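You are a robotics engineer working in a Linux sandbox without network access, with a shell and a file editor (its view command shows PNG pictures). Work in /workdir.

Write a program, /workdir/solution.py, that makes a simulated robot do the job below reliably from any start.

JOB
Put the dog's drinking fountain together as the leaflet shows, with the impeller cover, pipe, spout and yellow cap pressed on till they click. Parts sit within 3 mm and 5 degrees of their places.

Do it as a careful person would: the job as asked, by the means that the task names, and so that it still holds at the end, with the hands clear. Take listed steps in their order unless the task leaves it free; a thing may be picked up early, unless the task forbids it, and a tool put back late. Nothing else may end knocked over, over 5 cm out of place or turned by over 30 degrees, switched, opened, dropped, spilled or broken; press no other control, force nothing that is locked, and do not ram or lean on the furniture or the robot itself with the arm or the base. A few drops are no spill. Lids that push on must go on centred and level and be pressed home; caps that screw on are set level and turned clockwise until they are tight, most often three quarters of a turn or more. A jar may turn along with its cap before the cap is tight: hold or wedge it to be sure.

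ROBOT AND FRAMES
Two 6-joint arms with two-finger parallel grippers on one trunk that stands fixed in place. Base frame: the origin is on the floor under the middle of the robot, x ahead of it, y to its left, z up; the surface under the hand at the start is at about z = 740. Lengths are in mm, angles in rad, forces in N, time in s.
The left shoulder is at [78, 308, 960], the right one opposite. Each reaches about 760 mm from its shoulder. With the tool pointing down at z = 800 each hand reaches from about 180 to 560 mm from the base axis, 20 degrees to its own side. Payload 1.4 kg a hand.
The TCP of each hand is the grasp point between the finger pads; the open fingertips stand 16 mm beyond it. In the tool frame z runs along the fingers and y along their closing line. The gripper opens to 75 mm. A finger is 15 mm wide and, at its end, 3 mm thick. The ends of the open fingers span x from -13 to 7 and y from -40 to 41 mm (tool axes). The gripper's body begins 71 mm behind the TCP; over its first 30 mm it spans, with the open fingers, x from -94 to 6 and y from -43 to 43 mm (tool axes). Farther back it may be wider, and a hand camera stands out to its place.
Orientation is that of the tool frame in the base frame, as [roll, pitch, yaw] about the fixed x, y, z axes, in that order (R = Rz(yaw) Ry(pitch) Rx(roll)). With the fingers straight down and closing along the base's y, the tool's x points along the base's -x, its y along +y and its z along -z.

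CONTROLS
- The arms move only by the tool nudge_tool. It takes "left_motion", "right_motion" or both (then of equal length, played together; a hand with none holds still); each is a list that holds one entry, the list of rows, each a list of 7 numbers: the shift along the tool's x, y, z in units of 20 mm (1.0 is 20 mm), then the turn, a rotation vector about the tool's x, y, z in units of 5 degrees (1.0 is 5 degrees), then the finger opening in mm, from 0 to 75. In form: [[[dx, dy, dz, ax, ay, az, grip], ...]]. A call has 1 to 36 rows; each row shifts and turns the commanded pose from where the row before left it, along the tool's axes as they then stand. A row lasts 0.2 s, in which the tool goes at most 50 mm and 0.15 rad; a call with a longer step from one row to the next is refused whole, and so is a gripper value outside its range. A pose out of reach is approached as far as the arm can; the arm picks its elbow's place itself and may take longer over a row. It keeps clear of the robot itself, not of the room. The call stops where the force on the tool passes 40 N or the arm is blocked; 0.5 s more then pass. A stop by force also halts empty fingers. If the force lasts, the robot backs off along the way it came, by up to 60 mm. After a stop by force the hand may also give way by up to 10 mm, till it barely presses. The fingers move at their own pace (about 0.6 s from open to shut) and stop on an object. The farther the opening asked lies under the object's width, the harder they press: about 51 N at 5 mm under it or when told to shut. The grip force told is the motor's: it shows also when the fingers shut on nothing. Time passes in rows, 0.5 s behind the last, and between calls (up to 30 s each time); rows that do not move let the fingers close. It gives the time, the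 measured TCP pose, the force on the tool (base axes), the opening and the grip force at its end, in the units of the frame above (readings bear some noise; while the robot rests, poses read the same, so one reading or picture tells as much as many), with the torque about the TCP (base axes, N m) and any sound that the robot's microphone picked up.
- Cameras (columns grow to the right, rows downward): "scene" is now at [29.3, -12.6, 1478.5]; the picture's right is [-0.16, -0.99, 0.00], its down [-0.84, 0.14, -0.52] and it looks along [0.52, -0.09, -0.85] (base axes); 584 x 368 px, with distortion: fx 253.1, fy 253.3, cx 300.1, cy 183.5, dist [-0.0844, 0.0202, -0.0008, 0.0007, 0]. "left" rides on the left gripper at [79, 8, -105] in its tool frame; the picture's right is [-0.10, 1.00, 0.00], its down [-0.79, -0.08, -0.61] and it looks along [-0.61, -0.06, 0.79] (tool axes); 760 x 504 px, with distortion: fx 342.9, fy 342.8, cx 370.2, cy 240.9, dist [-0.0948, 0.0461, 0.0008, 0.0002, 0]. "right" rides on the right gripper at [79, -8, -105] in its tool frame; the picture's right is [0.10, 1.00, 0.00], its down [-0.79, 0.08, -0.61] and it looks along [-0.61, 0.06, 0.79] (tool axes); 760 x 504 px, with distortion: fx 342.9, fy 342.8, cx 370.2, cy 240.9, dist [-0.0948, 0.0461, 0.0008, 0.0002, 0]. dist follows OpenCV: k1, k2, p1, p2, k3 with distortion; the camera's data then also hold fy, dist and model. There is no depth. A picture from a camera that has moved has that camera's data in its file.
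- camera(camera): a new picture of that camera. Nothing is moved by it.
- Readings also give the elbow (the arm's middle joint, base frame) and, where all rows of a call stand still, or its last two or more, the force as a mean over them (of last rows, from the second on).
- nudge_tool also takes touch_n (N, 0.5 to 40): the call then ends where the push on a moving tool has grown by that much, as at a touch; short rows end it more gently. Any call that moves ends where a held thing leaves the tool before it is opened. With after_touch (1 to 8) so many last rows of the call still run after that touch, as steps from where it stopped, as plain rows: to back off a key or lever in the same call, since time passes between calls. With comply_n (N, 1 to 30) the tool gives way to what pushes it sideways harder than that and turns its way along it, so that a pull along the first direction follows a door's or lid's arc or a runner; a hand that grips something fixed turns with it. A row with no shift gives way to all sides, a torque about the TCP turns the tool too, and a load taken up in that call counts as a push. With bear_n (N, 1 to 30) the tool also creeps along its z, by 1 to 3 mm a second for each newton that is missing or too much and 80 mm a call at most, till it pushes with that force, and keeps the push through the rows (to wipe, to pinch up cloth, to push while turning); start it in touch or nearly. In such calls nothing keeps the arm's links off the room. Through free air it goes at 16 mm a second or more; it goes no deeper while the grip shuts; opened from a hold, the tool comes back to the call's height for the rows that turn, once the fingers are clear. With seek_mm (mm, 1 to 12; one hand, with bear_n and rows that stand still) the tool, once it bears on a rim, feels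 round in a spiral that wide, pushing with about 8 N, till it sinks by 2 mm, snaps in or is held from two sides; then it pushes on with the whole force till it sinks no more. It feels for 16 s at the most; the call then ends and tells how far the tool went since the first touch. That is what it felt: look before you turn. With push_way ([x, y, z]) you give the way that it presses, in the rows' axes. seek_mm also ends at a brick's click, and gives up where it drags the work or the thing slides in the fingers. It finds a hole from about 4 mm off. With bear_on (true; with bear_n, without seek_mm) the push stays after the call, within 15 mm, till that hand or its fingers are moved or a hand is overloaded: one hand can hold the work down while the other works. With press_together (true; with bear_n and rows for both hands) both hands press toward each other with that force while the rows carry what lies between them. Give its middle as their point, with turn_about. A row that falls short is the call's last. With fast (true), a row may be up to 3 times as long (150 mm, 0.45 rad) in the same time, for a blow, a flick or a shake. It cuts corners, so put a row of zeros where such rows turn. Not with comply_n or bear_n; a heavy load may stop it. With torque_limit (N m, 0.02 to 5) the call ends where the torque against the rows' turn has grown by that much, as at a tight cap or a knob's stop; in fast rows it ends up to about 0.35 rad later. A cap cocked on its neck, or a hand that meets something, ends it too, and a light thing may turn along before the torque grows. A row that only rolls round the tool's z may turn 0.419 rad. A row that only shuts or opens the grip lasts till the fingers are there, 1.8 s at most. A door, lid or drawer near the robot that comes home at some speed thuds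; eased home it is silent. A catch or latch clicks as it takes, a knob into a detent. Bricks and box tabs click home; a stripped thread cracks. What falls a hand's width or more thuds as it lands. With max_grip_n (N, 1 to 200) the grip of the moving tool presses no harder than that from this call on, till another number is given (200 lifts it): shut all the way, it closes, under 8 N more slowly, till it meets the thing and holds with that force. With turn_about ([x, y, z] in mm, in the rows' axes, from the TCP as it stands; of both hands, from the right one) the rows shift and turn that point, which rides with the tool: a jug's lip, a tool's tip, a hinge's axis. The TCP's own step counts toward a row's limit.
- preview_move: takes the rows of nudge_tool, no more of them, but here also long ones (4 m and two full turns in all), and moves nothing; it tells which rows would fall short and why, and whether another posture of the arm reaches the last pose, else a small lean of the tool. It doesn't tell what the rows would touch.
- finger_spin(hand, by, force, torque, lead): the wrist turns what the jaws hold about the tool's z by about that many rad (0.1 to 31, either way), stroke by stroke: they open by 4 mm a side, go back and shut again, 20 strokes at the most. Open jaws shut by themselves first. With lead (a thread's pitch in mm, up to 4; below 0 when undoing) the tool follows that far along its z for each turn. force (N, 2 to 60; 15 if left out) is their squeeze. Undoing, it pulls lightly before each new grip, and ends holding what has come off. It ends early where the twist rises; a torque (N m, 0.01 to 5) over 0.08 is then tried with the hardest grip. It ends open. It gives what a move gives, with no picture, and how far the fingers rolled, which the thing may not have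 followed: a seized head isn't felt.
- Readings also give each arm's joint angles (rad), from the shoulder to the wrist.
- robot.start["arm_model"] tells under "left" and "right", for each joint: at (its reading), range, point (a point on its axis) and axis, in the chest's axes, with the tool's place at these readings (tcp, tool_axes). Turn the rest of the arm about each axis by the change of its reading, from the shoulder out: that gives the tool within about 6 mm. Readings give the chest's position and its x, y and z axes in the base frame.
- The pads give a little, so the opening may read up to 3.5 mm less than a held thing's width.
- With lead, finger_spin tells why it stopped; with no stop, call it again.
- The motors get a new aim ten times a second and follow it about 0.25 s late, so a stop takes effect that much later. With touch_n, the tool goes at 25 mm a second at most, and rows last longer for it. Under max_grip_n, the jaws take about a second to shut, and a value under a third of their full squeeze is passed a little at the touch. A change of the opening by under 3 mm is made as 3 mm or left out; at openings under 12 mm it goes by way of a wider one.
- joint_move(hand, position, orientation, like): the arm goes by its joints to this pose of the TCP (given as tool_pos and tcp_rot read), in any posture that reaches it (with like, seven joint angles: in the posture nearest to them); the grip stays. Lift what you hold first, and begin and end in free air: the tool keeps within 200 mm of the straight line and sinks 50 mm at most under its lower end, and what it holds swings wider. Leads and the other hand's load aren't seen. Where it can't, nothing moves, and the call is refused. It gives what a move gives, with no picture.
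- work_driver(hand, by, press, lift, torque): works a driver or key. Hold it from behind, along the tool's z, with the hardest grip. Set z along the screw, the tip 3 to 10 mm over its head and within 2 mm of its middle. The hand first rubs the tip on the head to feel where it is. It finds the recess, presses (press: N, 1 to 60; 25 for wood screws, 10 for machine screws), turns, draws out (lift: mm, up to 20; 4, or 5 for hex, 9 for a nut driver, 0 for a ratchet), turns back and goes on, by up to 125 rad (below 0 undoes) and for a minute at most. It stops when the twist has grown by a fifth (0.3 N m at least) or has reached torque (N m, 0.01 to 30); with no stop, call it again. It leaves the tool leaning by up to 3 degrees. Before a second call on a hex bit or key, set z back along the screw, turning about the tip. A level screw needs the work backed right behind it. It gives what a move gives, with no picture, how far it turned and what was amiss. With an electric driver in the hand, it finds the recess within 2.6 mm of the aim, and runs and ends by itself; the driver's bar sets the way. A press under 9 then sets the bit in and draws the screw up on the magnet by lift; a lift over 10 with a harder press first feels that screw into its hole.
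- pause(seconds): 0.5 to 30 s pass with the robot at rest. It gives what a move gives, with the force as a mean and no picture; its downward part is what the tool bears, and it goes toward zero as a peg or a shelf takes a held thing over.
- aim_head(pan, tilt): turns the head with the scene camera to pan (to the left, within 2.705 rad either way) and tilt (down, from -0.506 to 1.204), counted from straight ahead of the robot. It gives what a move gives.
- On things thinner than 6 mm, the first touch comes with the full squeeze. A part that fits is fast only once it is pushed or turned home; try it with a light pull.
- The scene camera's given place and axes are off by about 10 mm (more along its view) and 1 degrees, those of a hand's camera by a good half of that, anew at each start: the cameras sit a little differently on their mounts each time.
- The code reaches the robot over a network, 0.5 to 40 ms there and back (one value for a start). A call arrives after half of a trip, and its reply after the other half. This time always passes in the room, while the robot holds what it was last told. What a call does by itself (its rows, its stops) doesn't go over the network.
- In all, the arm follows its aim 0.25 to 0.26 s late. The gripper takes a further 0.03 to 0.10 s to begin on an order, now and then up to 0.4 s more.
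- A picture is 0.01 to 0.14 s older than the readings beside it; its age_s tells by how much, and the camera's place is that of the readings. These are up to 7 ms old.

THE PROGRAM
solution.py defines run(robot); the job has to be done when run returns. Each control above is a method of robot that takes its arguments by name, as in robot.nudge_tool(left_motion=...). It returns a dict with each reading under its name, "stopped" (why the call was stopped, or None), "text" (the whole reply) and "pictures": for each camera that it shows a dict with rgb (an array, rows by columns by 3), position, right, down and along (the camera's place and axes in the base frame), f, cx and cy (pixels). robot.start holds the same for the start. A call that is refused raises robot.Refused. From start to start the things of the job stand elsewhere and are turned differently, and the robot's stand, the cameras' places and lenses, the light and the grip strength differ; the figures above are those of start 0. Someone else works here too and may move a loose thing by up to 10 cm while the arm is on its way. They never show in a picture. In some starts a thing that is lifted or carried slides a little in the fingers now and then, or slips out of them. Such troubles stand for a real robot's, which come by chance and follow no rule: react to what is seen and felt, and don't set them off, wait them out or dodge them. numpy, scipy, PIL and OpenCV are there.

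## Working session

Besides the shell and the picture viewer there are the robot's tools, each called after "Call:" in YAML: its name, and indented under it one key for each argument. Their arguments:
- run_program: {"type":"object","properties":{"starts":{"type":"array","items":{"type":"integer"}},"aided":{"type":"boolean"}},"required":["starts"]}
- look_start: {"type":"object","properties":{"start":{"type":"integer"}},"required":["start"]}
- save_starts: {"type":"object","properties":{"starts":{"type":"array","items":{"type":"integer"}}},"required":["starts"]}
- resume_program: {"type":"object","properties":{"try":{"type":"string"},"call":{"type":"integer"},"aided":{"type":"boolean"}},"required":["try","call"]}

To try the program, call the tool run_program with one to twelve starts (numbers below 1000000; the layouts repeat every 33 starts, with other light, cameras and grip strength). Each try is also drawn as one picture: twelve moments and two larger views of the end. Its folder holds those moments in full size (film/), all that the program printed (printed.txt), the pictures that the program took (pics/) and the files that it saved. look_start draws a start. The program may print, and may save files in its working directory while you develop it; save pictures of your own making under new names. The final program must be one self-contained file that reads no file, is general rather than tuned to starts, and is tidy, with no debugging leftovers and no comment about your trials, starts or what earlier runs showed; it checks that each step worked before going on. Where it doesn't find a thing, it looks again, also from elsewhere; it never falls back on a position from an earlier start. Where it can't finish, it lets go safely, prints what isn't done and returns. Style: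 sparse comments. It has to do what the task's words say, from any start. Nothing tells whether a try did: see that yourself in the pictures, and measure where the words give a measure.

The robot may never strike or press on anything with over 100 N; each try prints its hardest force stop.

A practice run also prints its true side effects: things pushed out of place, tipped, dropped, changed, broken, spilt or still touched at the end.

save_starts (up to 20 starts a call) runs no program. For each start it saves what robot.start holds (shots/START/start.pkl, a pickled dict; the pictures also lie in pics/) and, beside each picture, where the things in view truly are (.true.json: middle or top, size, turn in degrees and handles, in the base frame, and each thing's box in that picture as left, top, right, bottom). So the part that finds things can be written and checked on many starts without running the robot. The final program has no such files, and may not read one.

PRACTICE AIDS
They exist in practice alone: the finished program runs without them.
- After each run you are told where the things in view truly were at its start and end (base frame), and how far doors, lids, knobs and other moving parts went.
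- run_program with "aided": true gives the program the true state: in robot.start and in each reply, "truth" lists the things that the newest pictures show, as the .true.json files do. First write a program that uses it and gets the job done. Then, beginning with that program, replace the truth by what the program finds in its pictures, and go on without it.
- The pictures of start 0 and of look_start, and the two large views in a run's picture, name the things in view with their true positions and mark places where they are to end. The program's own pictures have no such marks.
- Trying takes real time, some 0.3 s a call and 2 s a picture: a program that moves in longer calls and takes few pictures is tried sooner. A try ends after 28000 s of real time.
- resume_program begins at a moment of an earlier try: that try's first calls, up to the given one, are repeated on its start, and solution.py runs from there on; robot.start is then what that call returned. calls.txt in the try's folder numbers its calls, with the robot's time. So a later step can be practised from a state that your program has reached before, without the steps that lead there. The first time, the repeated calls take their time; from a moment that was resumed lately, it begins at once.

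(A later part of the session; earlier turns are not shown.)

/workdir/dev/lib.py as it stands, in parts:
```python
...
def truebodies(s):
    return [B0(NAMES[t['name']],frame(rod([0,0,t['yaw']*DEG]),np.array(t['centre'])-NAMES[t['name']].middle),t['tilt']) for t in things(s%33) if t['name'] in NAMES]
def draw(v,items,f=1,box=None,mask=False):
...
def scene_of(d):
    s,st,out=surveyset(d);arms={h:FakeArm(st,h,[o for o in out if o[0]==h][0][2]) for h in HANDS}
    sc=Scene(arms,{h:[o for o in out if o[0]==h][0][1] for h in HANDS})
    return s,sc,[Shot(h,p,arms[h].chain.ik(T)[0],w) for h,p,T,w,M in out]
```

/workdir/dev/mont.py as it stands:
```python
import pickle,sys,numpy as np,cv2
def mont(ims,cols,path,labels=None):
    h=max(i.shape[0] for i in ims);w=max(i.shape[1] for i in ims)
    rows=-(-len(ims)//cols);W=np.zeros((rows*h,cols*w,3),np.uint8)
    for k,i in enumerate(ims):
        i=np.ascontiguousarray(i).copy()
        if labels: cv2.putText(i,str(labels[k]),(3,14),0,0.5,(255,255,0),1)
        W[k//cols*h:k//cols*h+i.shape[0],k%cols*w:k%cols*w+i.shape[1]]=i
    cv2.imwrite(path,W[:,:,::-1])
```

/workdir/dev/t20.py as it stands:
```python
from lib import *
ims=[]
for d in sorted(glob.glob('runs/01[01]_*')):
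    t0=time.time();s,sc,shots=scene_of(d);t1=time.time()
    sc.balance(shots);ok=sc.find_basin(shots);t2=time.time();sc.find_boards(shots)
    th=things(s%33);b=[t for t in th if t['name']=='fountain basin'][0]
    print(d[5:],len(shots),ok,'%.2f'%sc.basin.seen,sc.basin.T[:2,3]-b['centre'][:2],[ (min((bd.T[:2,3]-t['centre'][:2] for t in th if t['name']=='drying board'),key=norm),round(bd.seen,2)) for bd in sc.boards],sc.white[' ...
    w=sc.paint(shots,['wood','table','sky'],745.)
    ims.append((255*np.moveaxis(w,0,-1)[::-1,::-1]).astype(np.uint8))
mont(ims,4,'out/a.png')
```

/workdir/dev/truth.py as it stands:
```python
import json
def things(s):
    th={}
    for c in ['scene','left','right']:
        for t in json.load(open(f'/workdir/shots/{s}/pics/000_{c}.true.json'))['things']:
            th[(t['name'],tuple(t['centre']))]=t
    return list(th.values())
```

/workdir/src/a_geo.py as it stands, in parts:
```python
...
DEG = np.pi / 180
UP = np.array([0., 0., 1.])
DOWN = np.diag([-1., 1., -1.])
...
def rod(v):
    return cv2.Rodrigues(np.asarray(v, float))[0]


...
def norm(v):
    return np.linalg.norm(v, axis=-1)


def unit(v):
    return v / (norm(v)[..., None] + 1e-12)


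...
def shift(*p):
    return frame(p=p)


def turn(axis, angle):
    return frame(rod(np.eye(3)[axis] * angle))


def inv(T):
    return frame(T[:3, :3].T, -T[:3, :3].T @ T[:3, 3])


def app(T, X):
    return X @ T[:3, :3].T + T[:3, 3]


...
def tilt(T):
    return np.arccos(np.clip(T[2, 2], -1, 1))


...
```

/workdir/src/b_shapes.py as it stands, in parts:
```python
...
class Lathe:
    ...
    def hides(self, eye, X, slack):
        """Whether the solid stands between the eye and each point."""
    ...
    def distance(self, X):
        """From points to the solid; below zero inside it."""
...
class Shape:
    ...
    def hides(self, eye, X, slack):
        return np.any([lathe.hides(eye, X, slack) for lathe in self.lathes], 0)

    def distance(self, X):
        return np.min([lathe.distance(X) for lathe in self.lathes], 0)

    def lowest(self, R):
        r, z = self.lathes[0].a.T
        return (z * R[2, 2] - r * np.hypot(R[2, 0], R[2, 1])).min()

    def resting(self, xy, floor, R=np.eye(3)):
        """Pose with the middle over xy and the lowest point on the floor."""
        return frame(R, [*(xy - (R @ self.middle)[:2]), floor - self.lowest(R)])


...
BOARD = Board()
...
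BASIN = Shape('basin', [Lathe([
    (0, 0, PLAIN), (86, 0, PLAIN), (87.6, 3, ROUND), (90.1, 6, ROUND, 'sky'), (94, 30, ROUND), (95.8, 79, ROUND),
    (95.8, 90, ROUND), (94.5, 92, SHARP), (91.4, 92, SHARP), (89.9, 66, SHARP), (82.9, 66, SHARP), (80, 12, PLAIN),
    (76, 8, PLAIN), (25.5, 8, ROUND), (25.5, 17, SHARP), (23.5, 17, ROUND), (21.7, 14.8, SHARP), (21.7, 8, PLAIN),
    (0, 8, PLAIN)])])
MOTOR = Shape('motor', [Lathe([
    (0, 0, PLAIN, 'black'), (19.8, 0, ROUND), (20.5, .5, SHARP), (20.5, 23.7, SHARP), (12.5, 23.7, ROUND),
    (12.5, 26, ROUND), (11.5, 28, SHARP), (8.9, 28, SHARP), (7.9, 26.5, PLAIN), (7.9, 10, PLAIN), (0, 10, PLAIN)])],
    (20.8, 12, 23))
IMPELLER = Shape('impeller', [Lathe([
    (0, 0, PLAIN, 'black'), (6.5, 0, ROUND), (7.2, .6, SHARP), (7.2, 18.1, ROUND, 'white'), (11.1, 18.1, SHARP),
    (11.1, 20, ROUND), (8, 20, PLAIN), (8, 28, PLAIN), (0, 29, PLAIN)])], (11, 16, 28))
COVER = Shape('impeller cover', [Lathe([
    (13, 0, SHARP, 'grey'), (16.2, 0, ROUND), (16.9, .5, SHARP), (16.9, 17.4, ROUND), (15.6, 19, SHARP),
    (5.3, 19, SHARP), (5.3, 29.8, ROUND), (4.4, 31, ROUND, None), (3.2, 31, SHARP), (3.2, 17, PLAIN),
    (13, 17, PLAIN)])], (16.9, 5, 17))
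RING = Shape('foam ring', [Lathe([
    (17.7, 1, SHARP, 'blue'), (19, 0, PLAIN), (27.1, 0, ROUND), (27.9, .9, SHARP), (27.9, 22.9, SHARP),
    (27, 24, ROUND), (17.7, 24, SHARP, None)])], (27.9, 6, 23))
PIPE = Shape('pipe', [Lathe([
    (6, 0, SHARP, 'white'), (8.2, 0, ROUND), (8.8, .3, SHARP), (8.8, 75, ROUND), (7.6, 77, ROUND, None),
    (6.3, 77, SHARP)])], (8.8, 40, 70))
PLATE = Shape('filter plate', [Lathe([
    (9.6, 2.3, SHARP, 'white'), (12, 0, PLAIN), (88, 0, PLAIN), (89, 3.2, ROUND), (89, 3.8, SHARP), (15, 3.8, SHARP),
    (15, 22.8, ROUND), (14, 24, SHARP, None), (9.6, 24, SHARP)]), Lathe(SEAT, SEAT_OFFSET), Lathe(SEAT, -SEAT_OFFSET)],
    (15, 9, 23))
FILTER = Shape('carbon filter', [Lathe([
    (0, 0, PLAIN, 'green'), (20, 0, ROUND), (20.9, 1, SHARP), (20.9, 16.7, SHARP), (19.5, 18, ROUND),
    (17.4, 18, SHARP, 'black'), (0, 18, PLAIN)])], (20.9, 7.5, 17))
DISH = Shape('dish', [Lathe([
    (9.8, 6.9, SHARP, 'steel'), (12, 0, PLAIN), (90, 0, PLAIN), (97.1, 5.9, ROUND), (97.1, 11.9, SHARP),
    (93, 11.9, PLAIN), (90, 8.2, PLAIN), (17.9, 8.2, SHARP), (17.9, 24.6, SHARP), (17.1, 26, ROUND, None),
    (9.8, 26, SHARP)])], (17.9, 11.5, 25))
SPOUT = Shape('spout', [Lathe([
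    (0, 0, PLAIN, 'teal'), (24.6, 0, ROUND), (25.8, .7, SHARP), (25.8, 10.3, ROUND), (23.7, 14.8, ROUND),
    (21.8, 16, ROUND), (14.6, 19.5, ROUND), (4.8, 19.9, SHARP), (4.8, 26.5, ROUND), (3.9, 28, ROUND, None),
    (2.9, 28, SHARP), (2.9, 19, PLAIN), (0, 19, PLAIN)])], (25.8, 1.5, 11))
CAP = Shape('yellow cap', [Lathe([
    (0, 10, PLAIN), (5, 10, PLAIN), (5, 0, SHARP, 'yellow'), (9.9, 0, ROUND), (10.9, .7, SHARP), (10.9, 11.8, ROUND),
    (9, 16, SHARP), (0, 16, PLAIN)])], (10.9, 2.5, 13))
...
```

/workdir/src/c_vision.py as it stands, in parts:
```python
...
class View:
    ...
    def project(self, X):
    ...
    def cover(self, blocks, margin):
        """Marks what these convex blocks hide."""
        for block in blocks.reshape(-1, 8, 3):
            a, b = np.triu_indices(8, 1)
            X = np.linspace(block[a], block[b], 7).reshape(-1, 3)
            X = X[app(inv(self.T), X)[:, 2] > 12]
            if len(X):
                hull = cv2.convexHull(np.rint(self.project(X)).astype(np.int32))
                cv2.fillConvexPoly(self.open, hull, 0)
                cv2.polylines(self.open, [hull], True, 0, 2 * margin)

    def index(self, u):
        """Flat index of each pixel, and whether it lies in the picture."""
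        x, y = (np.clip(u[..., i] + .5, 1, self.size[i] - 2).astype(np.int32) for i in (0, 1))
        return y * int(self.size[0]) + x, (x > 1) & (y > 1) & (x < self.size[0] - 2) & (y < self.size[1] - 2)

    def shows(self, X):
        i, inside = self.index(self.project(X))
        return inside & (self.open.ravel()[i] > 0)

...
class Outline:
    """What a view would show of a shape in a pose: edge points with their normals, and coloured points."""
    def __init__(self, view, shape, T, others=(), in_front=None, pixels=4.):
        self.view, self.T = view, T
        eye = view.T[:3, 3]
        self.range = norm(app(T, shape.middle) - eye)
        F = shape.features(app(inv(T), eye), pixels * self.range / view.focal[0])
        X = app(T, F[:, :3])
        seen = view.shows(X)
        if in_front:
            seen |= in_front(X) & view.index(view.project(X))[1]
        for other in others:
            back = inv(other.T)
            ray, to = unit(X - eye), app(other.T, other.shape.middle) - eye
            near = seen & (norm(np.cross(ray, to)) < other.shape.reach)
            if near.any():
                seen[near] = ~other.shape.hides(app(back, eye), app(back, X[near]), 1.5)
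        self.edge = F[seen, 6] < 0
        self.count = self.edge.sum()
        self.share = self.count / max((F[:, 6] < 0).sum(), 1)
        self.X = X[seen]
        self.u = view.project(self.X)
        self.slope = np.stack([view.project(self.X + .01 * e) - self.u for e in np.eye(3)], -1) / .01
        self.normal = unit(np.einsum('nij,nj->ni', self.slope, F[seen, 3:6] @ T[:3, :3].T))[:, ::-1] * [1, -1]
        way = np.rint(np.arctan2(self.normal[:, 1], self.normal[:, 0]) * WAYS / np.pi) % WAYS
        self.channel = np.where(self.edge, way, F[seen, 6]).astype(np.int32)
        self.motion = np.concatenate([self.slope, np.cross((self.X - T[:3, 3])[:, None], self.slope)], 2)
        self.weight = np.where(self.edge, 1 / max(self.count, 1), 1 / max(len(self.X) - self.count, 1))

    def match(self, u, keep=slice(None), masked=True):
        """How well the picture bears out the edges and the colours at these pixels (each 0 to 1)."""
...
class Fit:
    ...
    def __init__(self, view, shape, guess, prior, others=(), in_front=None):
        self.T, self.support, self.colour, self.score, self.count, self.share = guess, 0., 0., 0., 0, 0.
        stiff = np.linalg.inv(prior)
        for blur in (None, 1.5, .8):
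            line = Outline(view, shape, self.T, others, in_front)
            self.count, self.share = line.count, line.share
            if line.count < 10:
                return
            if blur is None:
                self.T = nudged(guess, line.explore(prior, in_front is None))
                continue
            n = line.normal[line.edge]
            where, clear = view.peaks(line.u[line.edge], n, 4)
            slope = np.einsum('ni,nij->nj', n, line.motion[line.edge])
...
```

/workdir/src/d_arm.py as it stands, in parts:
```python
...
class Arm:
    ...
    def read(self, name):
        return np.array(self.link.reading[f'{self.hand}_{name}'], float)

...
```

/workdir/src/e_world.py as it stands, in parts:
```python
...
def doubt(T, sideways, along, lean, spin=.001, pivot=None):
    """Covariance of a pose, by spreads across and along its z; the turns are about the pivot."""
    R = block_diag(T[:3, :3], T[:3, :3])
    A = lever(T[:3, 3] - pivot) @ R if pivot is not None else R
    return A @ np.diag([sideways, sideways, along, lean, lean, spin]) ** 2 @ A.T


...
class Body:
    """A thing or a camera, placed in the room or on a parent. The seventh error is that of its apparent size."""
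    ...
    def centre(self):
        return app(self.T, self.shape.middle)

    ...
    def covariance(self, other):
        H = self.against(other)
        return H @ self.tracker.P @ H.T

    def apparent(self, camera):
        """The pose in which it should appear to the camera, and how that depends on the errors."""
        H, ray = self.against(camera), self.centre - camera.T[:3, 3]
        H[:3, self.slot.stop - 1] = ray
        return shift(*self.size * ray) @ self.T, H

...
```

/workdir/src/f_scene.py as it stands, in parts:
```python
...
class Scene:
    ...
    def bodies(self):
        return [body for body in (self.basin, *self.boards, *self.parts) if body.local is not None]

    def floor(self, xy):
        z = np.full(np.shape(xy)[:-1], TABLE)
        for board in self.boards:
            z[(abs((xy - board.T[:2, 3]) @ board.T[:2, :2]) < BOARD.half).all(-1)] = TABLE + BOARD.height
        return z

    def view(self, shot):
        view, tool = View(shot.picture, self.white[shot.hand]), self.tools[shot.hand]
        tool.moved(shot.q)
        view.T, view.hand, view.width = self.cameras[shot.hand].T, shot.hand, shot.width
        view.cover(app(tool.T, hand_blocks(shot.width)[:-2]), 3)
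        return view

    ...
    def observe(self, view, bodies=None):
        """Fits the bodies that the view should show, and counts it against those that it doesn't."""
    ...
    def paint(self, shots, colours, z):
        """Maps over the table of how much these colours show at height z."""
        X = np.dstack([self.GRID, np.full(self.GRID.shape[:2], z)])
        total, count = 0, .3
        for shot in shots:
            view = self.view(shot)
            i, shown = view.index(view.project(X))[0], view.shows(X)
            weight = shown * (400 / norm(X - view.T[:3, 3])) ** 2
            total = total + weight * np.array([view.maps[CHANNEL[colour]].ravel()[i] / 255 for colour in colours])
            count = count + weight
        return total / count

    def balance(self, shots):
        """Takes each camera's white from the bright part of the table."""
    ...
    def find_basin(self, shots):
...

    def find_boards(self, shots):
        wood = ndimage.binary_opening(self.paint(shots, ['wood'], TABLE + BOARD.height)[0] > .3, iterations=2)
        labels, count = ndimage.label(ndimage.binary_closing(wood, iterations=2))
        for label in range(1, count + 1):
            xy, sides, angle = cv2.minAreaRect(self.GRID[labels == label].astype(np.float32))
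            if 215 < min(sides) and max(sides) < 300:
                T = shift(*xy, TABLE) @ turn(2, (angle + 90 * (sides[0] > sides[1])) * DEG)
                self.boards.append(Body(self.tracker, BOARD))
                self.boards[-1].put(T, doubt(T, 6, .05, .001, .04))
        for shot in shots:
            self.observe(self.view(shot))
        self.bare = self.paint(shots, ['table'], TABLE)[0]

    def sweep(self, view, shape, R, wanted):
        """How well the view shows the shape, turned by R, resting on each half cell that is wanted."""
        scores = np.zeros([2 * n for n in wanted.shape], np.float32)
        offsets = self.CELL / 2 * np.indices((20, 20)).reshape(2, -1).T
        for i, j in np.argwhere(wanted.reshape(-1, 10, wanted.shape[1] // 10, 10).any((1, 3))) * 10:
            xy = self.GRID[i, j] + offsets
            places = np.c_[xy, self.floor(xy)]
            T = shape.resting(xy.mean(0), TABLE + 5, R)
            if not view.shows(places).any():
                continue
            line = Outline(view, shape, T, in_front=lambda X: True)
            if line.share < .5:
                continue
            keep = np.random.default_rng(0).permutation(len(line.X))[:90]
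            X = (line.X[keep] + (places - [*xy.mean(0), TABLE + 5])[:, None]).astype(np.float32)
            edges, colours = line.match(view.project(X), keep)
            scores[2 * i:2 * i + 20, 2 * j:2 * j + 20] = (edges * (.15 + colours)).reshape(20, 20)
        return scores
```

View /workdir/out/a.png

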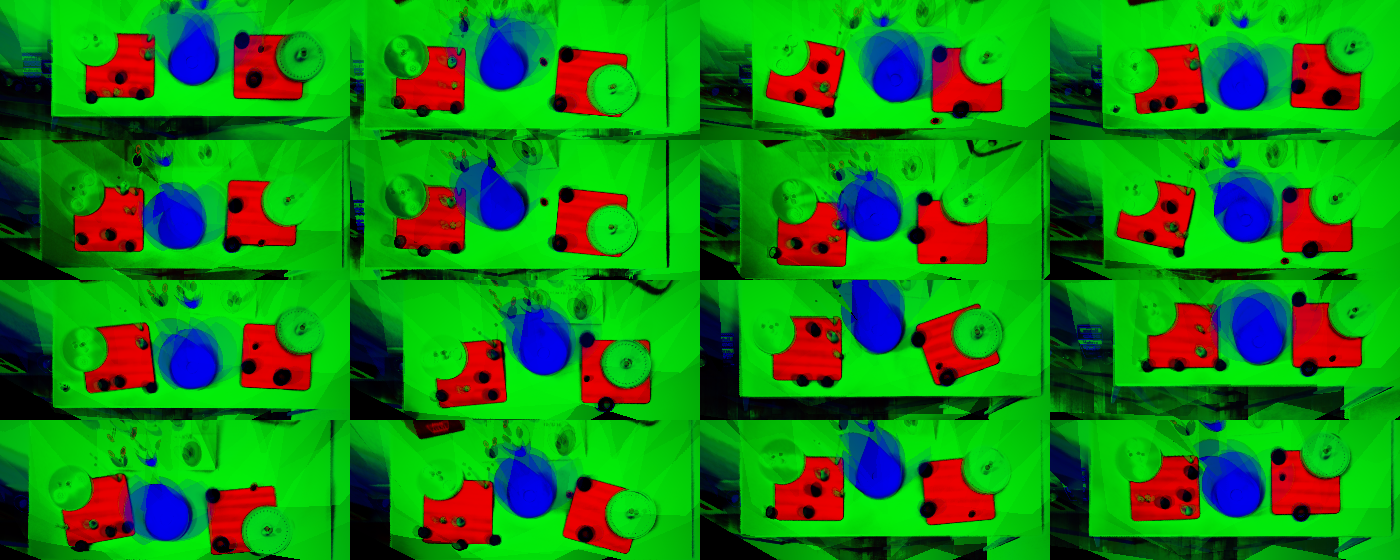

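```bash
cd /workdir; python3 - <<'E'
p='/workdir/src/c_vision.py';s=open(p).read()
s=s.replace('''        for block in blocks.reshape(-1, 8, 3):
            a, b = np.triu_indices(8, 1)
''','''        for block in blocks.reshape(len(blocks), -1, 3):
            a, b = np.triu_indices(len(block), 1)
''')
open(p,'w').write(s)
p='/workdir/src/b_shapes.py';s=open(p).read()
s=s.replace('''    def lowest(self, R):''','''    def drum(self):
        """Points round its foot and its top."""
        a = np.arange(16) * np.pi / 8
        return np.vstack([np.c_[self.radius * np.cos(a), self.radius * np.sin(a), 0 * a + z] for z in (0, self.height)])

    def lowest(self, R):''')
open(p,'w').write(s)
p='/workdir/src/f_scene.py';s=open(p).read()
s=s.replace('''            view = self.view(shot)
            i, shown''','''            view = self.view(shot)
            if 'sky' not in colours:
                view.cover(app(self.basin.T, BASIN.drum())[None], 1)
            i, shown''')
a=s.index("    def find_boards");b=s.index("    def sweep")
s=s[:a]+'''    def find_boards(self, shots):
        wood, self.bare = self.paint(shots, ['wood', 'table'], TABLE + BOARD.height / 2)
        around, yaws, scores = self.CELL * (np.indices((101, 101)).T - 50)[..., ::-1], np.arange(-90, 90, 3) * DEG, []
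        for yaw in yaws:
            out = (abs(around @ turn(2, yaw)[:2, :2]) - BOARD.half).max(-1)
            kernel = np.clip(-out / 4, -1, 1) * np.where(abs(out) < 20, 1, .2 * (out < 0))
            scores.append(cv2.filter2D(wood, -1, kernel / kernel.clip(0).sum(), borderType=cv2.BORDER_CONSTANT))
        scores = np.array(scores)
        while scores.max() > .3:
            k, i, j = np.unravel_index(scores.argmax(), scores.shape)
            scores[:, norm(self.GRID - self.GRID[i, j]) < 240] = 0
            T = shift(*self.GRID[i, j], TABLE) @ turn(2, yaws[k])
            self.boards.append(Body(self.tracker, BOARD))
            self.boards[-1].put(T, doubt(T, 4, .05, .001, .03))
        for shot in shots:
            self.observe(self.view(shot))

'''+s[b:]
open(p,'w').write(s)
E
sed -i "s/w=sc.paint(shots,\['wood','table','sky'\],745.)/continue/; s/^mont.*//" dev/t20.py; sed -i 's/,sc.white\[.left.\],sc.white\[.right.\]//; s/round(bd.seen,2)/"%.2f"%bd.seen/' dev/t20.py; python3 dev/t20.py | sed 's/array//g'
cat > dev/t21.py <<'E'
from lib import *
ims=[]
for d in sys.argv[1:]:
    s,sc,shots=scene_of(d);sc.balance(shots);sc.find_basin(shots);sc.find_boards(shots)
    views=[sc.view(x) for x in shots];tb=truebodies(s)
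    near=np.min([b.shape.distance(app(inv(b.T),np.dstack([sc.GRID,np.full(sc.GRID.shape[:2],745.)]).reshape(-1,3))) for b in sc.boards],0).reshape(sc.GRID.shape[:2])<100
    for shape in (PLATE,DISH,RING,SPOUT,CAP,FILTER,MOTOR,COVER,PIPE,IMPELLER):
        t0=time.time()
        S=np.sort([ndimage.maximum_filter(sc.sweep(v,shape,np.eye(3),near),5) for v in views],0)
        S=S[-3:].mean(0);S=ndimage.gaussian_filter(S,1);S0=S.copy()
        G=sc.CORNER+2*np.indices(S.shape).transpose(1,2,0);out=[]
        for k in range(4):
            i=np.unravel_index(S.argmax(),S.shape);nb=min(tb,key=lambda b:norm(b.T[:2,3]-G[i]));dd=norm(nb.T[:2,3]-G[i])
            out.append('%.2f %s'%(S[i],('*%d'%dd if nb.shape is shape else nb.shape.name[-6:]) if dd<25 else '(%d,%d)'%tuple(G[i])));S[norm(G-G[i])<max(shape.radius*1.5,20)]=0
        print(s,shape.name[-8:].ljust(8),[b.tilt for b in tb if b.shape is shape],' | '.join(out),'%.1fs'%(time.time()-t0))
E
python3 dev/t21.py runs/010_start33 runs/010_start42
```

```text
010_start33 10 True 0.52 [ 0.1  -0.53] [(([-1.95, -0.71]), '0.39'), (([0.37, 0.99]), '0.46')] 1.6 1.3
010_start37 10 True 0.57 [ 0.06 -0.1 ] [(([-0.53,  0.92]), '0.43'), (([ 0.07, -1.57]), '0.69')] 1.4 1.1
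010_start41 10 True 0.55 [-0.74 -0.62] [(([-2.  ,  1.18]), '0.43'), (([-2.38, -1.13]), '0.34')] 1.4 1.1
010_start42 10 True 0.55 [-0.33  0.29] [(([-2.04,  4.  ]), '0.38'), (([-0.2 ,  1.23]), '0.55')] 1.4 1.1
011_start35 7 True 0.61 [-0.75 -0.58] [(([ 1.92, -2.09]), '0.50'), (([-3.7 , -1.37]), '0.40')] 1.0 0.9
011_start37 7 True 0.58 [ 2.97 -1.71] [(([-0.16, -2.78]), '0.49'), (([-14.85,   1.31]), '0.39')] 0.9 0.8
011_start40 7 True 0.65 [ 1.05 -0.69] [(([-2.11, -0.88]), '0.45'), (([3.99, 0.  ]), '0.53')] 1.0 0.9
011_start41 7 True 0.58 [-0.55 -2.04] [(([-0.41, -1.6 ]), '0.46'), (([-0.71,  0.09]), '0.32')] 1.0 0.9
011_start42 7 True 0.57 [ 0.88 -1.57] [(([-2.93, -3.22]), '0.45'), (([ 3.83, -0.98]), '0.54')] 1.1 0.9
011_start44 7 True 0.54 [ 0.25 -1.49] [(([2.12, 1.1 ]), '0.47'), (([-1.67, -3.09]), '0.31')] 1.0 0.9
011_start47 7 True 0.66 [-0.74 -1.66] [(([-0.43, -0.21]), '0.48'), (([-1.2 , -0.68]), '0.41')] 1.0 0.8
011_start48 7 True 0.68 [-2.62 -0.28] [(([ 1.28, -0.48]), '0.32'), (([ -3.09, 574.36]), '0.40')] 1.0 0.8
011_start49 7 True 0.65 [1.54 0.29] [(([ 4.45, -1.  ]), '0.54'), (([-1.05, -0.48]), '0.38')] 1.0 0.9
011_start52 7 True 0.64 [2.13 0.21] [(([1.34, 3.46]), '0.47'), (([ 0.92, -0.85]), '0.46')] 1.0 0.8
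011_start54 7 True 0.59 [-1.15  0.16] [(([-4.55,  0.72]), '0.51'), (([0.45, 0.77]), '0.44')] 1.0 0.9
011_start65 7 True 0.60 [-0.69  0.17] [(([-1.46, -1.37]), '0.40'), (([0.3 , 1.02]), '0.51')] 1.1 0.9
33 er plate [0] 0.53 *1 | 0.30 (652,-332) | 0.28 dish | 0.24 (590,-72) 7.4s
33 dish     [0] 0.66 *6 | 0.38  plate | 0.30 (388,-668) | 0.25 (710,-56) 5.9s
33 oam ring [0] 0.93 *2 | 0.23 (446,-414) | 0.17 (532,-296) | 0.16 (664,-234) 5.1s
33 spout    [0] 0.76 *3 | 0.18 motor | 0.17 filter | 0.16 (716,-66) 5.8s
33 llow cap [] 0.65 (552,-404) | 0.29 (542,-386) | 0.27 (562,-422) | 0.16 (530,-370) 3.8s
33 n filter [21, 0] 0.85 *1 | 0.61 *3 | 0.49 motor | 0.33  cover 4.9s
33 motor    [0] 0.72 *2 | 0.47 dish | 0.37 (538,-590) | 0.34 filter 5.6s
33 er cover [0] 0.59 *1 | 0.49 dish | 0.40 (538,-588) | 0.39  plate 5.1s
33 pipe     [0] 0.53 *1 | 0.45 (712,0) | 0.44 (582,-60) | 0.43 (624,20) 4.9s
33 impeller [0] 0.53 *2 | 0.48  plate | 0.44 (558,180) | 0.44 (600,286) 4.4s
42 er plate [0] 0.77 *2 | 0.38 dish | 0.28 (666,-292) | 0.26 (272,368) 7.5s
42 dish     [5] 0.58 *4 | 0.29 (398,-694) | 0.26  plate | 0.25 (674,-296) 6.3s
42 oam ring [0] 0.85 *2 | 0.20 (370,-522) | 0.18 (398,-238) | 0.18 (488,-22) 5.2s
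42 spout    [0] 0.72 *2 | 0.19 motor | 0.19 (654,-290) | 0.16 (676,-14) 6.3s
42 llow cap [0] 0.68 *3 | 0.19 *19 | 0.19 *20 | 0.16 *17 4.3s
42 n filter [0, 0] 0.82 *3 | 0.78 *1 | 0.42 motor | 0.30  cover 5.9s
42 motor    [20] 0.63 *3 | 0.39 dish | 0.30 (570,-590) | 0.30  cover 6.2s
42 er cover [0] 0.53 *1 | 0.46 dish | 0.39  plate | 0.38 (570,-582) 5.6s
42 pipe     [0] 0.59 *1 | 0.50 (702,14) | 0.47 *20 | 0.47 (664,32) 5.2s
42 impeller [78] 0.50 *5 | 0.48  plate | 0.44  plate | 0.44 dish 4.2s
```

```bash
cd /workdir; cat > dev/t22.py <<'E'
from lib import *
s,sc,shots=scene_of('runs/010_start37');sc.balance(shots);sc.find_basin(shots);sc.find_boards(shots)
ims=[]
for k in (5,9):
    v=sc.view(shots[k]);sc.observe(v)
    ls=[Outline(v,b.shape,b.apparent(sc.cameras[v.hand])[0]) for b in sc.bodies()]
    for b in sc.bodies():
        f=sc.fit(v,b,b.T,doubt(b.T,1,1,.01));print(b.shape.name,f.count,'%.2f %.2f'%(f.support,f.colour),b.size)
    ims.append(draw(v,ls,1.6,(100,0,700,330)))
mont(ims,1,'out/a.png')
E
python3 dev/t22.py
```

```text
basin 77 0.70 0.91 -0.001928446723003135
board 0 0.00 0.00 0.0012247909864344475
board 85 0.63 0.47 0.0018992125093496921
basin 410 0.59 0.93 -0.0019441635177509307
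board 89 0.54 0.68 0.0012647140745273282
board 22 0.83 0.77 0.0019007465251011243
```

View /workdir/out/a.png

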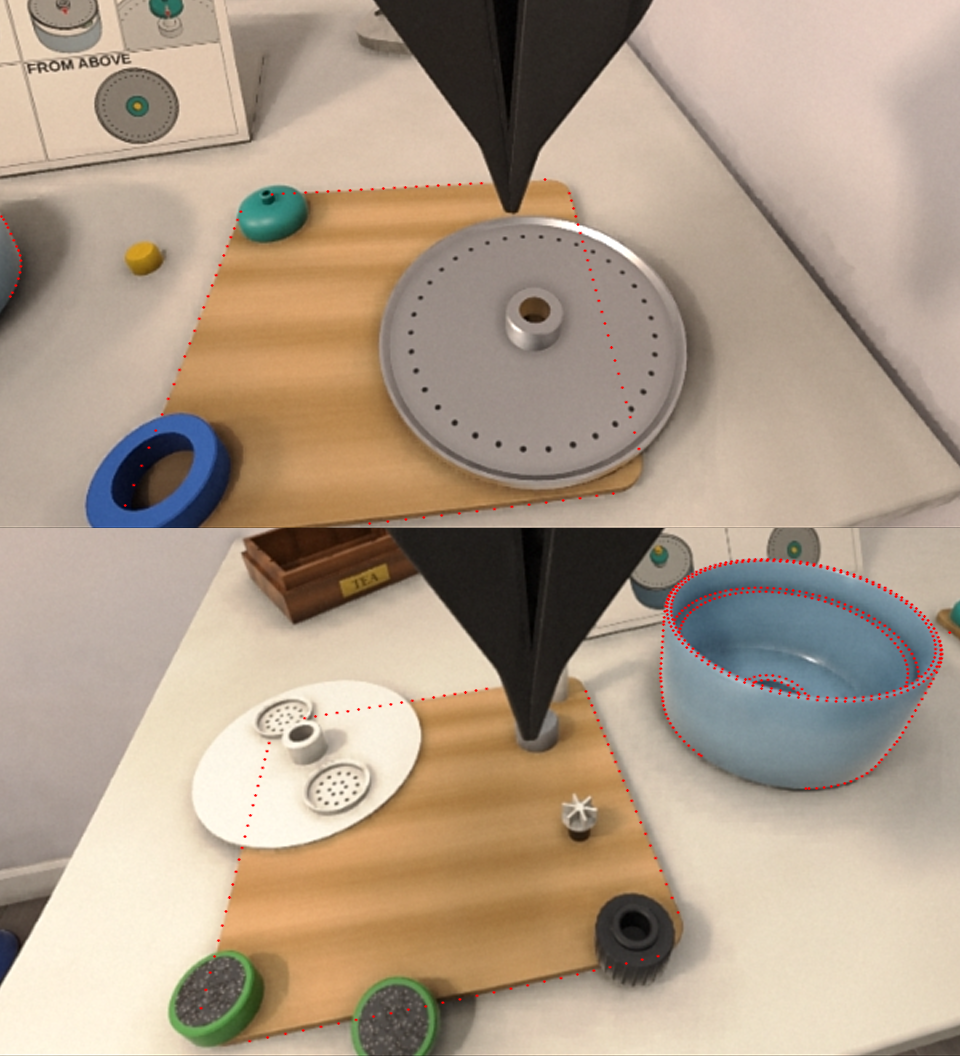

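```bash
cd /workdir; python3 - <<'E'
p='/workdir/src/f_scene.py';s=open(p).read()
a=s.index("    def sweep")
s=s[:a]+'''    def sweep(self, view, shape, R, wanted):
        """How well the view shows the shape, turned by R, resting on each half cell that is wanted."""
        scores = np.zeros([2 * n for n in wanted.shape], np.float32)
        offsets = self.CELL / 2 * np.indices((20, 20)).reshape(2, -1).T
        colours = list({channel for channel in shape.lathes[0].paint if channel})
        for i, j in np.argwhere(wanted.reshape(-1, 10, wanted.shape[1] // 10, 10).any((1, 3))) * 10:
            xy = self.GRID[i, j] + offsets
            places, middle = np.c_[xy, self.floor(xy)], np.r_[xy.mean(0), TABLE + 5]
            pixels = view.index(view.project(places + shape.middle))[0][view.shows(places + shape.middle)]
            if norm(middle - view.T[:3, 3]) > 680 or not len(pixels) or \\
                    min(view.maps[channel].ravel()[pixels].max() for channel in colours) < 90:
                continue
            line = Outline(view, shape, shape.resting(middle[:2], middle[2], R), in_front=lambda X: True)
            if line.share > .5:
                keep = np.random.default_rng(0).permutation(len(line.X))[:90]
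                edges, paint = line.match(view.project(np.float32(line.X[keep] + (places - middle)[:, None])), keep)
                scores[2 * i:2 * i + 20, 2 * j:2 * j + 20] = (edges * (.15 + paint)).reshape(20, 20)
        return ndimage.maximum_filter(scores, 5)

    def attitudes(self, shape, odd):
        """Turns in which the shape may rest on a level surface: upright, or else the odd ones."""
        if not odd:
            return [np.eye(3)]
        side = 78 * DEG if shape is IMPELLER else np.pi / 2
        lying = [(turn(2, yaw) @ turn(1, side))[:3, :3] for yaw in np.arange(12) * np.pi / 6]
        return lying * (shape not in (PLATE, DISH)) + [DOWN] * (shape is not PIPE)

    def guesses(self, shape, xy, odd):
        """Poses with covariances that a part near xy may have, also where it rides on a board's edge."""
        found = []
        for R in self.attitudes(shape, odd):
            lying = abs(R[2, 2]) < .5
            for yaw in np.arange(6) * np.pi / 6 if shape is PLATE else [0]:
                T = shape.resting(xy, self.floor(xy), R @ turn(2, yaw)[:3, :3])
                lean = .17 if lying else min(.04, 1 / shape.radius)
                found.append((T, doubt(T, 3, 3, lean, .2 if shape is PLATE else .001, app(T, shape.middle))))
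                for board in self.boards * (not lying):
                    local = (xy - board.T[:2, 3]) @ board.T[:2, :2]
                    out = abs(local) - BOARD.half
                    if -7 < out.max() < shape.radius - 3:
                        way = unit(board.T[:3, :2] @ (np.sign(local) * np.clip(out - out.max() + 6, 0, 6)))
                        angle = np.arcsin(min(BOARD.height / (shape.radius + max(out.max(), 2)), .6))
                        T = shape.resting(xy, TABLE, rod(np.cross(UP, way) * angle) @ T[:3, :3])
                        found.append((T, doubt(T, 3, 2, angle / 3, .2 if shape is PLATE else .001, app(T, shape.middle))))
        return found

    def judge(self, part, xy, views, odd):
        """The best of those poses by the views that show the place best: score, pose, covariance."""
        X = np.r_[xy, TABLE + 15] + 15 * np.vstack([np.eye(3), -np.eye(3)])
        hidden = [BASIN.hides(app(inv(self.basin.T), view.T[:3, 3]), app(inv(self.basin.T), X), 1) for view in views]
        quality = [(view.shows(X) & ~h).mean() ** 2 / norm(X[0] - view.T[:3, 3]) for view, h in zip(views, hidden)]
        views = [views[i] for i in np.argsort(quality)[::-1][:3] if quality[i] > .45 * max(quality)]
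        best = 0, None, None
        for T, prior in self.guesses(part.shape, xy, odd):
            scores, spread = [], prior
            for view in views:
                fit = self.fit(view, part, T, spread)
                scores.append(fit.score * min(fit.share / .5, 1) - .004 * fit.surprise)
                if np.mean(scores) < .75 * best[0]:
                    break
                if fit.score:
                    T = fit.T
                    spread = np.linalg.inv(np.linalg.inv(spread) + fit.information / 6) + doubt(T, 1.5, 1.5, .01)
            if scores and np.mean(scores) > best[0]:
                best = np.mean(scores), T, prior
        return best

    def free(self, part):
        """Cells in which no other thing stands."""
        cells = np.ones(self.GRID.shape[:2], bool)
        for other in self.bodies():
            if other is not part and other.shape is not BOARD and other.parent is None:
                cells &= norm(self.GRID - other.centre[:2]) > other.shape.radius + .4 * part.shape.radius
        return cells

    def find(self, part, views, wanted):
        """Searches these views for a part among the wanted cells."""
        wanted, best = wanted & self.free(part), (0, None, None)
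        fine = wanted.repeat(2, 0).repeat(2, 1)
        part.local = part.parent = None
        for odd in (False, True):
            turns = self.attitudes(part.shape, odd)[::-2]
            scores = np.max([np.sort([self.sweep(view, part.shape, R, wanted) for view in views], 0)[-3:].mean(0)
                             for R in turns], 0)
            scores = ndimage.gaussian_filter(scores, 1) * fine
            top = scores.max()
            for _ in range(4):
                i, j = np.unravel_index(scores.argmax(), scores.shape)
                if scores[i, j] <= .7 * top:
                    break
                xy = self.CORNER + self.CELL / 2 * np.array([i, j])
                for trial in (False, True):
                    score, T, prior = self.judge(part, xy, views, trial)
                    score += .3 * (scores[i, j] - top) - .04 * trial
                    best = max(best, (score, T, prior), key=lambda found: found[0])
                    if score > self.SURE + .1:
                        break
                scores[max(i - 10, 0):i + 11, max(j - 10, 0):j + 11] = 0
            if best[0] > self.SURE:
                break
        if best[0] > self.LIKELY:
            part.put(*best[1:])
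        part.seen = best[0]
        return part.local is not None

    def near_boards(self, margin):
        out = [(abs((self.GRID - board.T[:2, 3]) @ board.T[:2, :2]) - BOARD.half).max(-1) for board in self.boards]
        return np.min(out, 0) < margin if len(out) == 2 else np.ones(self.GRID.shape[:2], bool)

    def survey(self, shots, parts):
        views = [self.view(shot) for shot in shots]
        order = (RING, SPOUT, CAP, FILTER, DISH, PLATE, MOTOR, COVER, IMPELLER, PIPE)
        for part in sorted(parts, key=lambda part: order.index(part.shape)):
            self.find(part, views, self.near_boards(110 if part.shape in order[:4] else 70))
        for shot in shots:
            self.observe(self.view(shot))
'''
open(p,'w').write(s)
p='/workdir/src/c_vision.py';s=open(p).read()
s=s.replace("self.T, self.support, self.colour, self.score, self.count, self.share = guess, 0., 0., 0., 0, 0.","self.T, self.score, self.surprise = guess, 0., 0.")
open(p,'w').write(s)
E
cat > dev/t23.py <<'E'
from lib import *
for d in sys.argv[1:]:
    t0=time.time();s,sc,shots=scene_of(d);sc.balance(shots);sc.find_basin(shots);sc.find_boards(shots)
    f0=sc.find;res={}
    def f(part,*a):
        r=f0(part,*a);res[part]=part.seen;return r
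    sc.find=f;sc.survey(shots,sc.parts);tb=truebodies(s);out=[]
    for p in sc.parts:
        c=[b for b in tb if b.shape is p.shape]
        if p.local is None: out.append('%s NONE %.2f'%(p.shape.name[-5:],res[p]));continue
        if not c: out.append('%s ?%.2f t%d'%(p.shape.name[-5:],res[p],tilt(p.T)/DEG));continue
        b=min(c,key=lambda b:norm(b.T[:3,3]+b.shape.middle-p.centre));e=norm(b.T[:3,3]+b.shape.middle-p.centre);et=tilt(p.T)/DEG-b.tilt
        out.append('%s %.2f'%(p.shape.name[-5:],res[p])+(' !e%d t%d/%d'%(e,tilt(p.T)/DEG,b.tilt) if e>5 or abs(et)>6 else ''))
    print(d[5:],'%.0fs'%(time.time()-t0),'|'.join(out),flush=True)
E
export OMP_NUM_THREADS=1 OPENBLAS_NUM_THREADS=1; ls -d runs/01[01]_* | xargs -P2 -n2 python3 dev/t23.py
```

```text
010_start41 25s motor 0.55|eller 0.54|cover 0.54| ring 0.74|pipe 0.61|plate 0.65|ilter 0.70|ilter 0.67|dish 0.66 !e6 t177/0|spout 0.65|w cap 0.55 !e1 t7/180
010_start33 26s motor 0.52|eller 0.50|cover 0.60| ring 0.87|pipe 0.53|plate 0.66|ilter 0.72|ilter 0.64|dish 0.55|spout 0.77|w cap ?0.73 t1
010_start37 23s motor 0.56 !e3 t179/0|eller 0.58|cover 0.57| ring 0.86|pipe 0.67|plate 0.67|ilter 0.67|ilter 0.61|dish 0.61|spout 0.73|w cap 0.79
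010_start42 40s motor 0.61|eller 0.36 !e23 t5/78|cover 0.61| ring 0.81|pipe 0.61|plate 0.71|ilter 0.75|ilter 0.67|dish 0.55|spout 0.73|w cap 0.76
011_start35 31s motor 0.58 !e3 t179/0|eller 0.42|cover 0.52| ring 0.76|pipe 0.56|plate 0.64|ilter 0.69|ilter 0.62|dish 0.54|spout 0.64|w cap 0.69
011_start40 19s motor 0.56|eller 0.55|cover 0.49| ring 0.81|pipe 0.60|plate 0.67|ilter 0.66|ilter 0.56 !e5 t29/26|dish 0.68|spout 0.76|w cap 0.72
011_start37 16s motor 0.55|eller 0.56|cover 0.59| ring 0.85|pipe 0.50|plate 0.59|ilter 0.67|ilter 0.68 !e5 t0/0|dish 0.65|spout 0.72|w cap 0.76
011_start41 18s motor 0.60|eller 0.44 !e2 t7/0|cover 0.50| ring 0.73|pipe 0.56|plate 0.64|ilter 0.66|ilter 0.62|dish 0.57|spout 0.66|w cap 0.56 !e2 t6/180
011_start42 27s motor 0.58|eller 0.38 !e380 t2/78|cover 0.57| ring 0.86|pipe 0.55|plate 0.69|ilter 0.70|ilter 0.63|dish 0.54 !e5 t4/5|spout 0.72|w cap 0.80
011_start47 30s motor 0.59|eller 0.54|cover 0.61| ring 0.85|pipe 0.36 !e287 t83/0|plate 0.65|ilter 0.74|ilter 0.66|dish 0.66|spout 0.72|w cap 0.67
011_start44 17s motor 0.61|eller 0.53|cover 0.54| ring 0.83|pipe 0.56|plate 0.71|ilter 0.73|ilter 0.69|dish 0.67|spout 0.76|w cap 0.77
011_start48 18s motor 0.49|eller 0.60|cover 0.54| ring 0.73|pipe 0.53 !e5 t0/0|plate 0.66 !e18 t179/0|ilter 0.64 !e6 t1/0|ilter 0.59 !e7 t21/21|dish 0.58 !e6 t174/4|spout 0.61|w cap 0.69
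011_start49 18s motor 0.60|eller 0.64|cover 0.60| ring 0.85|pipe 0.60|plate 0.69|ilter 0.69|ilter 0.63|dish 0.63|spout 0.70|w cap 0.72
011_start54 18s motor 0.62 !e5 t178/0|eller 0.58|cover 0.56| ring 0.75|pipe 0.63|plate 0.66 !e6 t0/0|ilter 0.69|ilter 0.56 !e5 t21/21|dish 0.51 !e5 t4/5|spout 0.64|w cap 0.63
011_start52 17s motor 0.59|eller 0.58|cover 0.62| ring 0.84|pipe 0.68|plate 0.64 !e18 t173/6|ilter 0.68|ilter 0.62|dish 0.62|spout 0.71|w cap 0.48
011_start65 30s motor 0.58|eller 0.64|cover 0.62| ring 0.83|pipe 0.33 !e316 t99/0|plate 0.61|ilter 0.72|ilter 0.67|dish 0.58|spout 0.76|w cap 0.76
```

```bash
cd /workdir
cat > dev/t24.py <<'E'
from lib import *
s,sc,shots=scene_of('runs/010_start42');sc.balance(shots);sc.find_basin(shots);sc.find_boards(shots)
t=[t for t in things(9) if t['name']=='pump impeller'][0];print(t)
ims=[]
for x in shots:
    v=sc.view(x);c=np.array(t['centre'])
    if v.shows(c):
        u=v.project(c);ims.append(draw(v,[],4,(u[0]-30,u[1]-30,u[0]+30,u[1]+30)))
        r=[]
        for R in sc.attitudes(IMPELLER,True)[:12]:
            T=IMPELLER.resting(c[:2],740,R);f=Fit(v,IMPELLER,T,doubt(T,3,3,.17,.001,c));r.append((f.score,f.support,f.colour,f.count) if f.score else (0,0,0,0))
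        k=np.argmax([a[0] for a in r]);print(k,np.array(r[k]),np.array(r)[:,0])
mont(ims,4,'out/a.png')
E
python3 dev/t24.py
```

```text
{'name': 'pump impeller', 'centre': [324.0, 371.0, 750.0], 'size': [22.0, 22.0, 29.0], 'yaw': -49.0, 'tilt': 78, 'foot_top_z': [736.0, 764.0]}
8 [ 0.43  0.46  0.93 14.  ] [0.43 0.26 0.29 0.29 0.26 0.23 0.31 0.37 0.43 0.35 0.42 0.38]
9 [ 0.56  0.57  0.96 12.  ] [0.47 0.54 0.48 0.37 0.29 0.34 0.41 0.46 0.   0.56 0.55 0.54]
11 [ 0.73  0.74  0.98 12.  ] [0.34 0.51 0.47 0.46 0.36 0.32 0.33 0.   0.38 0.42 0.73 0.73]
11 [ 0.68  0.72  0.91 40.  ] [0.32 0.3  0.4  0.25 0.27 0.3  0.16 0.2  0.36 0.16 0.38 0.68]
```

View /workdir/out/a.png

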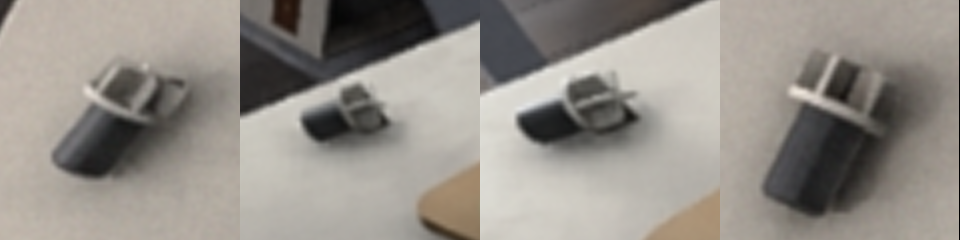

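```bash
cd /workdir; python3 - <<'E'
p='/workdir/src/f_scene.py';s=open(p).read()
s=s.replace('''        best = 0, None, None
        for T, prior in self.guesses(part.shape, xy, odd):
            scores, spread = [], prior
            for view in views:
                fit = self.fit(view, part, T, spread)
                scores.append(fit.score * min(fit.share / .5, 1) - .004 * fit.surprise)
''','''        usual = [Outline(view, part.shape, part.shape.resting(xy, self.floor(xy))).total for view in views]
        best = 0, None, None
        for T, prior in self.guesses(part.shape, xy, odd):
            scores, spread = [], prior
            for view, total in zip(views, usual):
                fit = self.fit(view, part, T, spread)
                richness = min((fit.total + 3) / (total + 3), 1.3) ** .4
                scores.append(fit.score * richness * min(fit.share / .5, 1) - .004 * fit.surprise)
''')
s=s.replace("self.near_boards(110 if part.shape in order[:4] else 70)","self.near_boards(60 if part.shape is PIPE else 130)")
open(p,'w').write(s)
p='/workdir/src/c_vision.py';s=open(p).read()
s=s.replace('''        self.count = self.edge.sum()
        self.share = self.count / max((F[:, 6] < 0).sum(), 1)
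''','''        self.count, self.total = self.edge.sum(), (F[:, 6] < 0).sum()
        self.share = self.count / max(self.total, 1)
''').replace("self.count, self.share = line.count, line.share","self.count, self.total, self.share = line.count, line.total, line.share")
open(p,'w').write(s)
E
export OMP_NUM_THREADS=1 OPENBLAS_NUM_THREADS=1; ls -d runs/010_* runs/011_start{48,52} | xargs -P2 -n1 python3 dev/t23.py
```

```text
010_start37 34s motor 0.48|eller 0.58|cover 0.57| ring 0.86|pipe 0.67|plate 0.67|ilter 0.67|ilter 0.61|dish 0.61|spout 0.73|w cap 0.79
010_start33 35s motor 0.52|eller 0.51|cover 0.60| ring 0.87|pipe 0.53|plate 0.67|ilter 0.72|ilter 0.64|dish 0.55|spout 0.77|w cap ?0.72 t1
010_start41 35s motor 0.55|eller 0.54|cover 0.54| ring 0.74|pipe 0.61|plate 0.66|ilter 0.70|ilter 0.67|dish 0.49|spout 0.65|w cap 0.55 !e1 t7/180
010_start42 35s motor 0.61|eller 0.67|cover 0.61| ring 0.81|pipe 0.61|plate 0.71|ilter 0.75|ilter 0.66|dish 0.55|spout 0.73|w cap 0.76
011_start48 22s motor 0.49|eller 0.56|cover 0.54| ring 0.73|pipe 0.53 !e5 t0/0|plate 0.56 !e6 t0/0|ilter 0.64 !e6 t1/0|ilter 0.60 !e7 t21/21|dish 0.46|spout 0.62|w cap 0.69
011_start52 22s motor 0.60|eller 0.58|cover 0.62| ring 0.84|pipe 0.68|plate 0.62|ilter 0.69|ilter 0.62|dish 0.62|spout 0.72|w cap 0.50
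```

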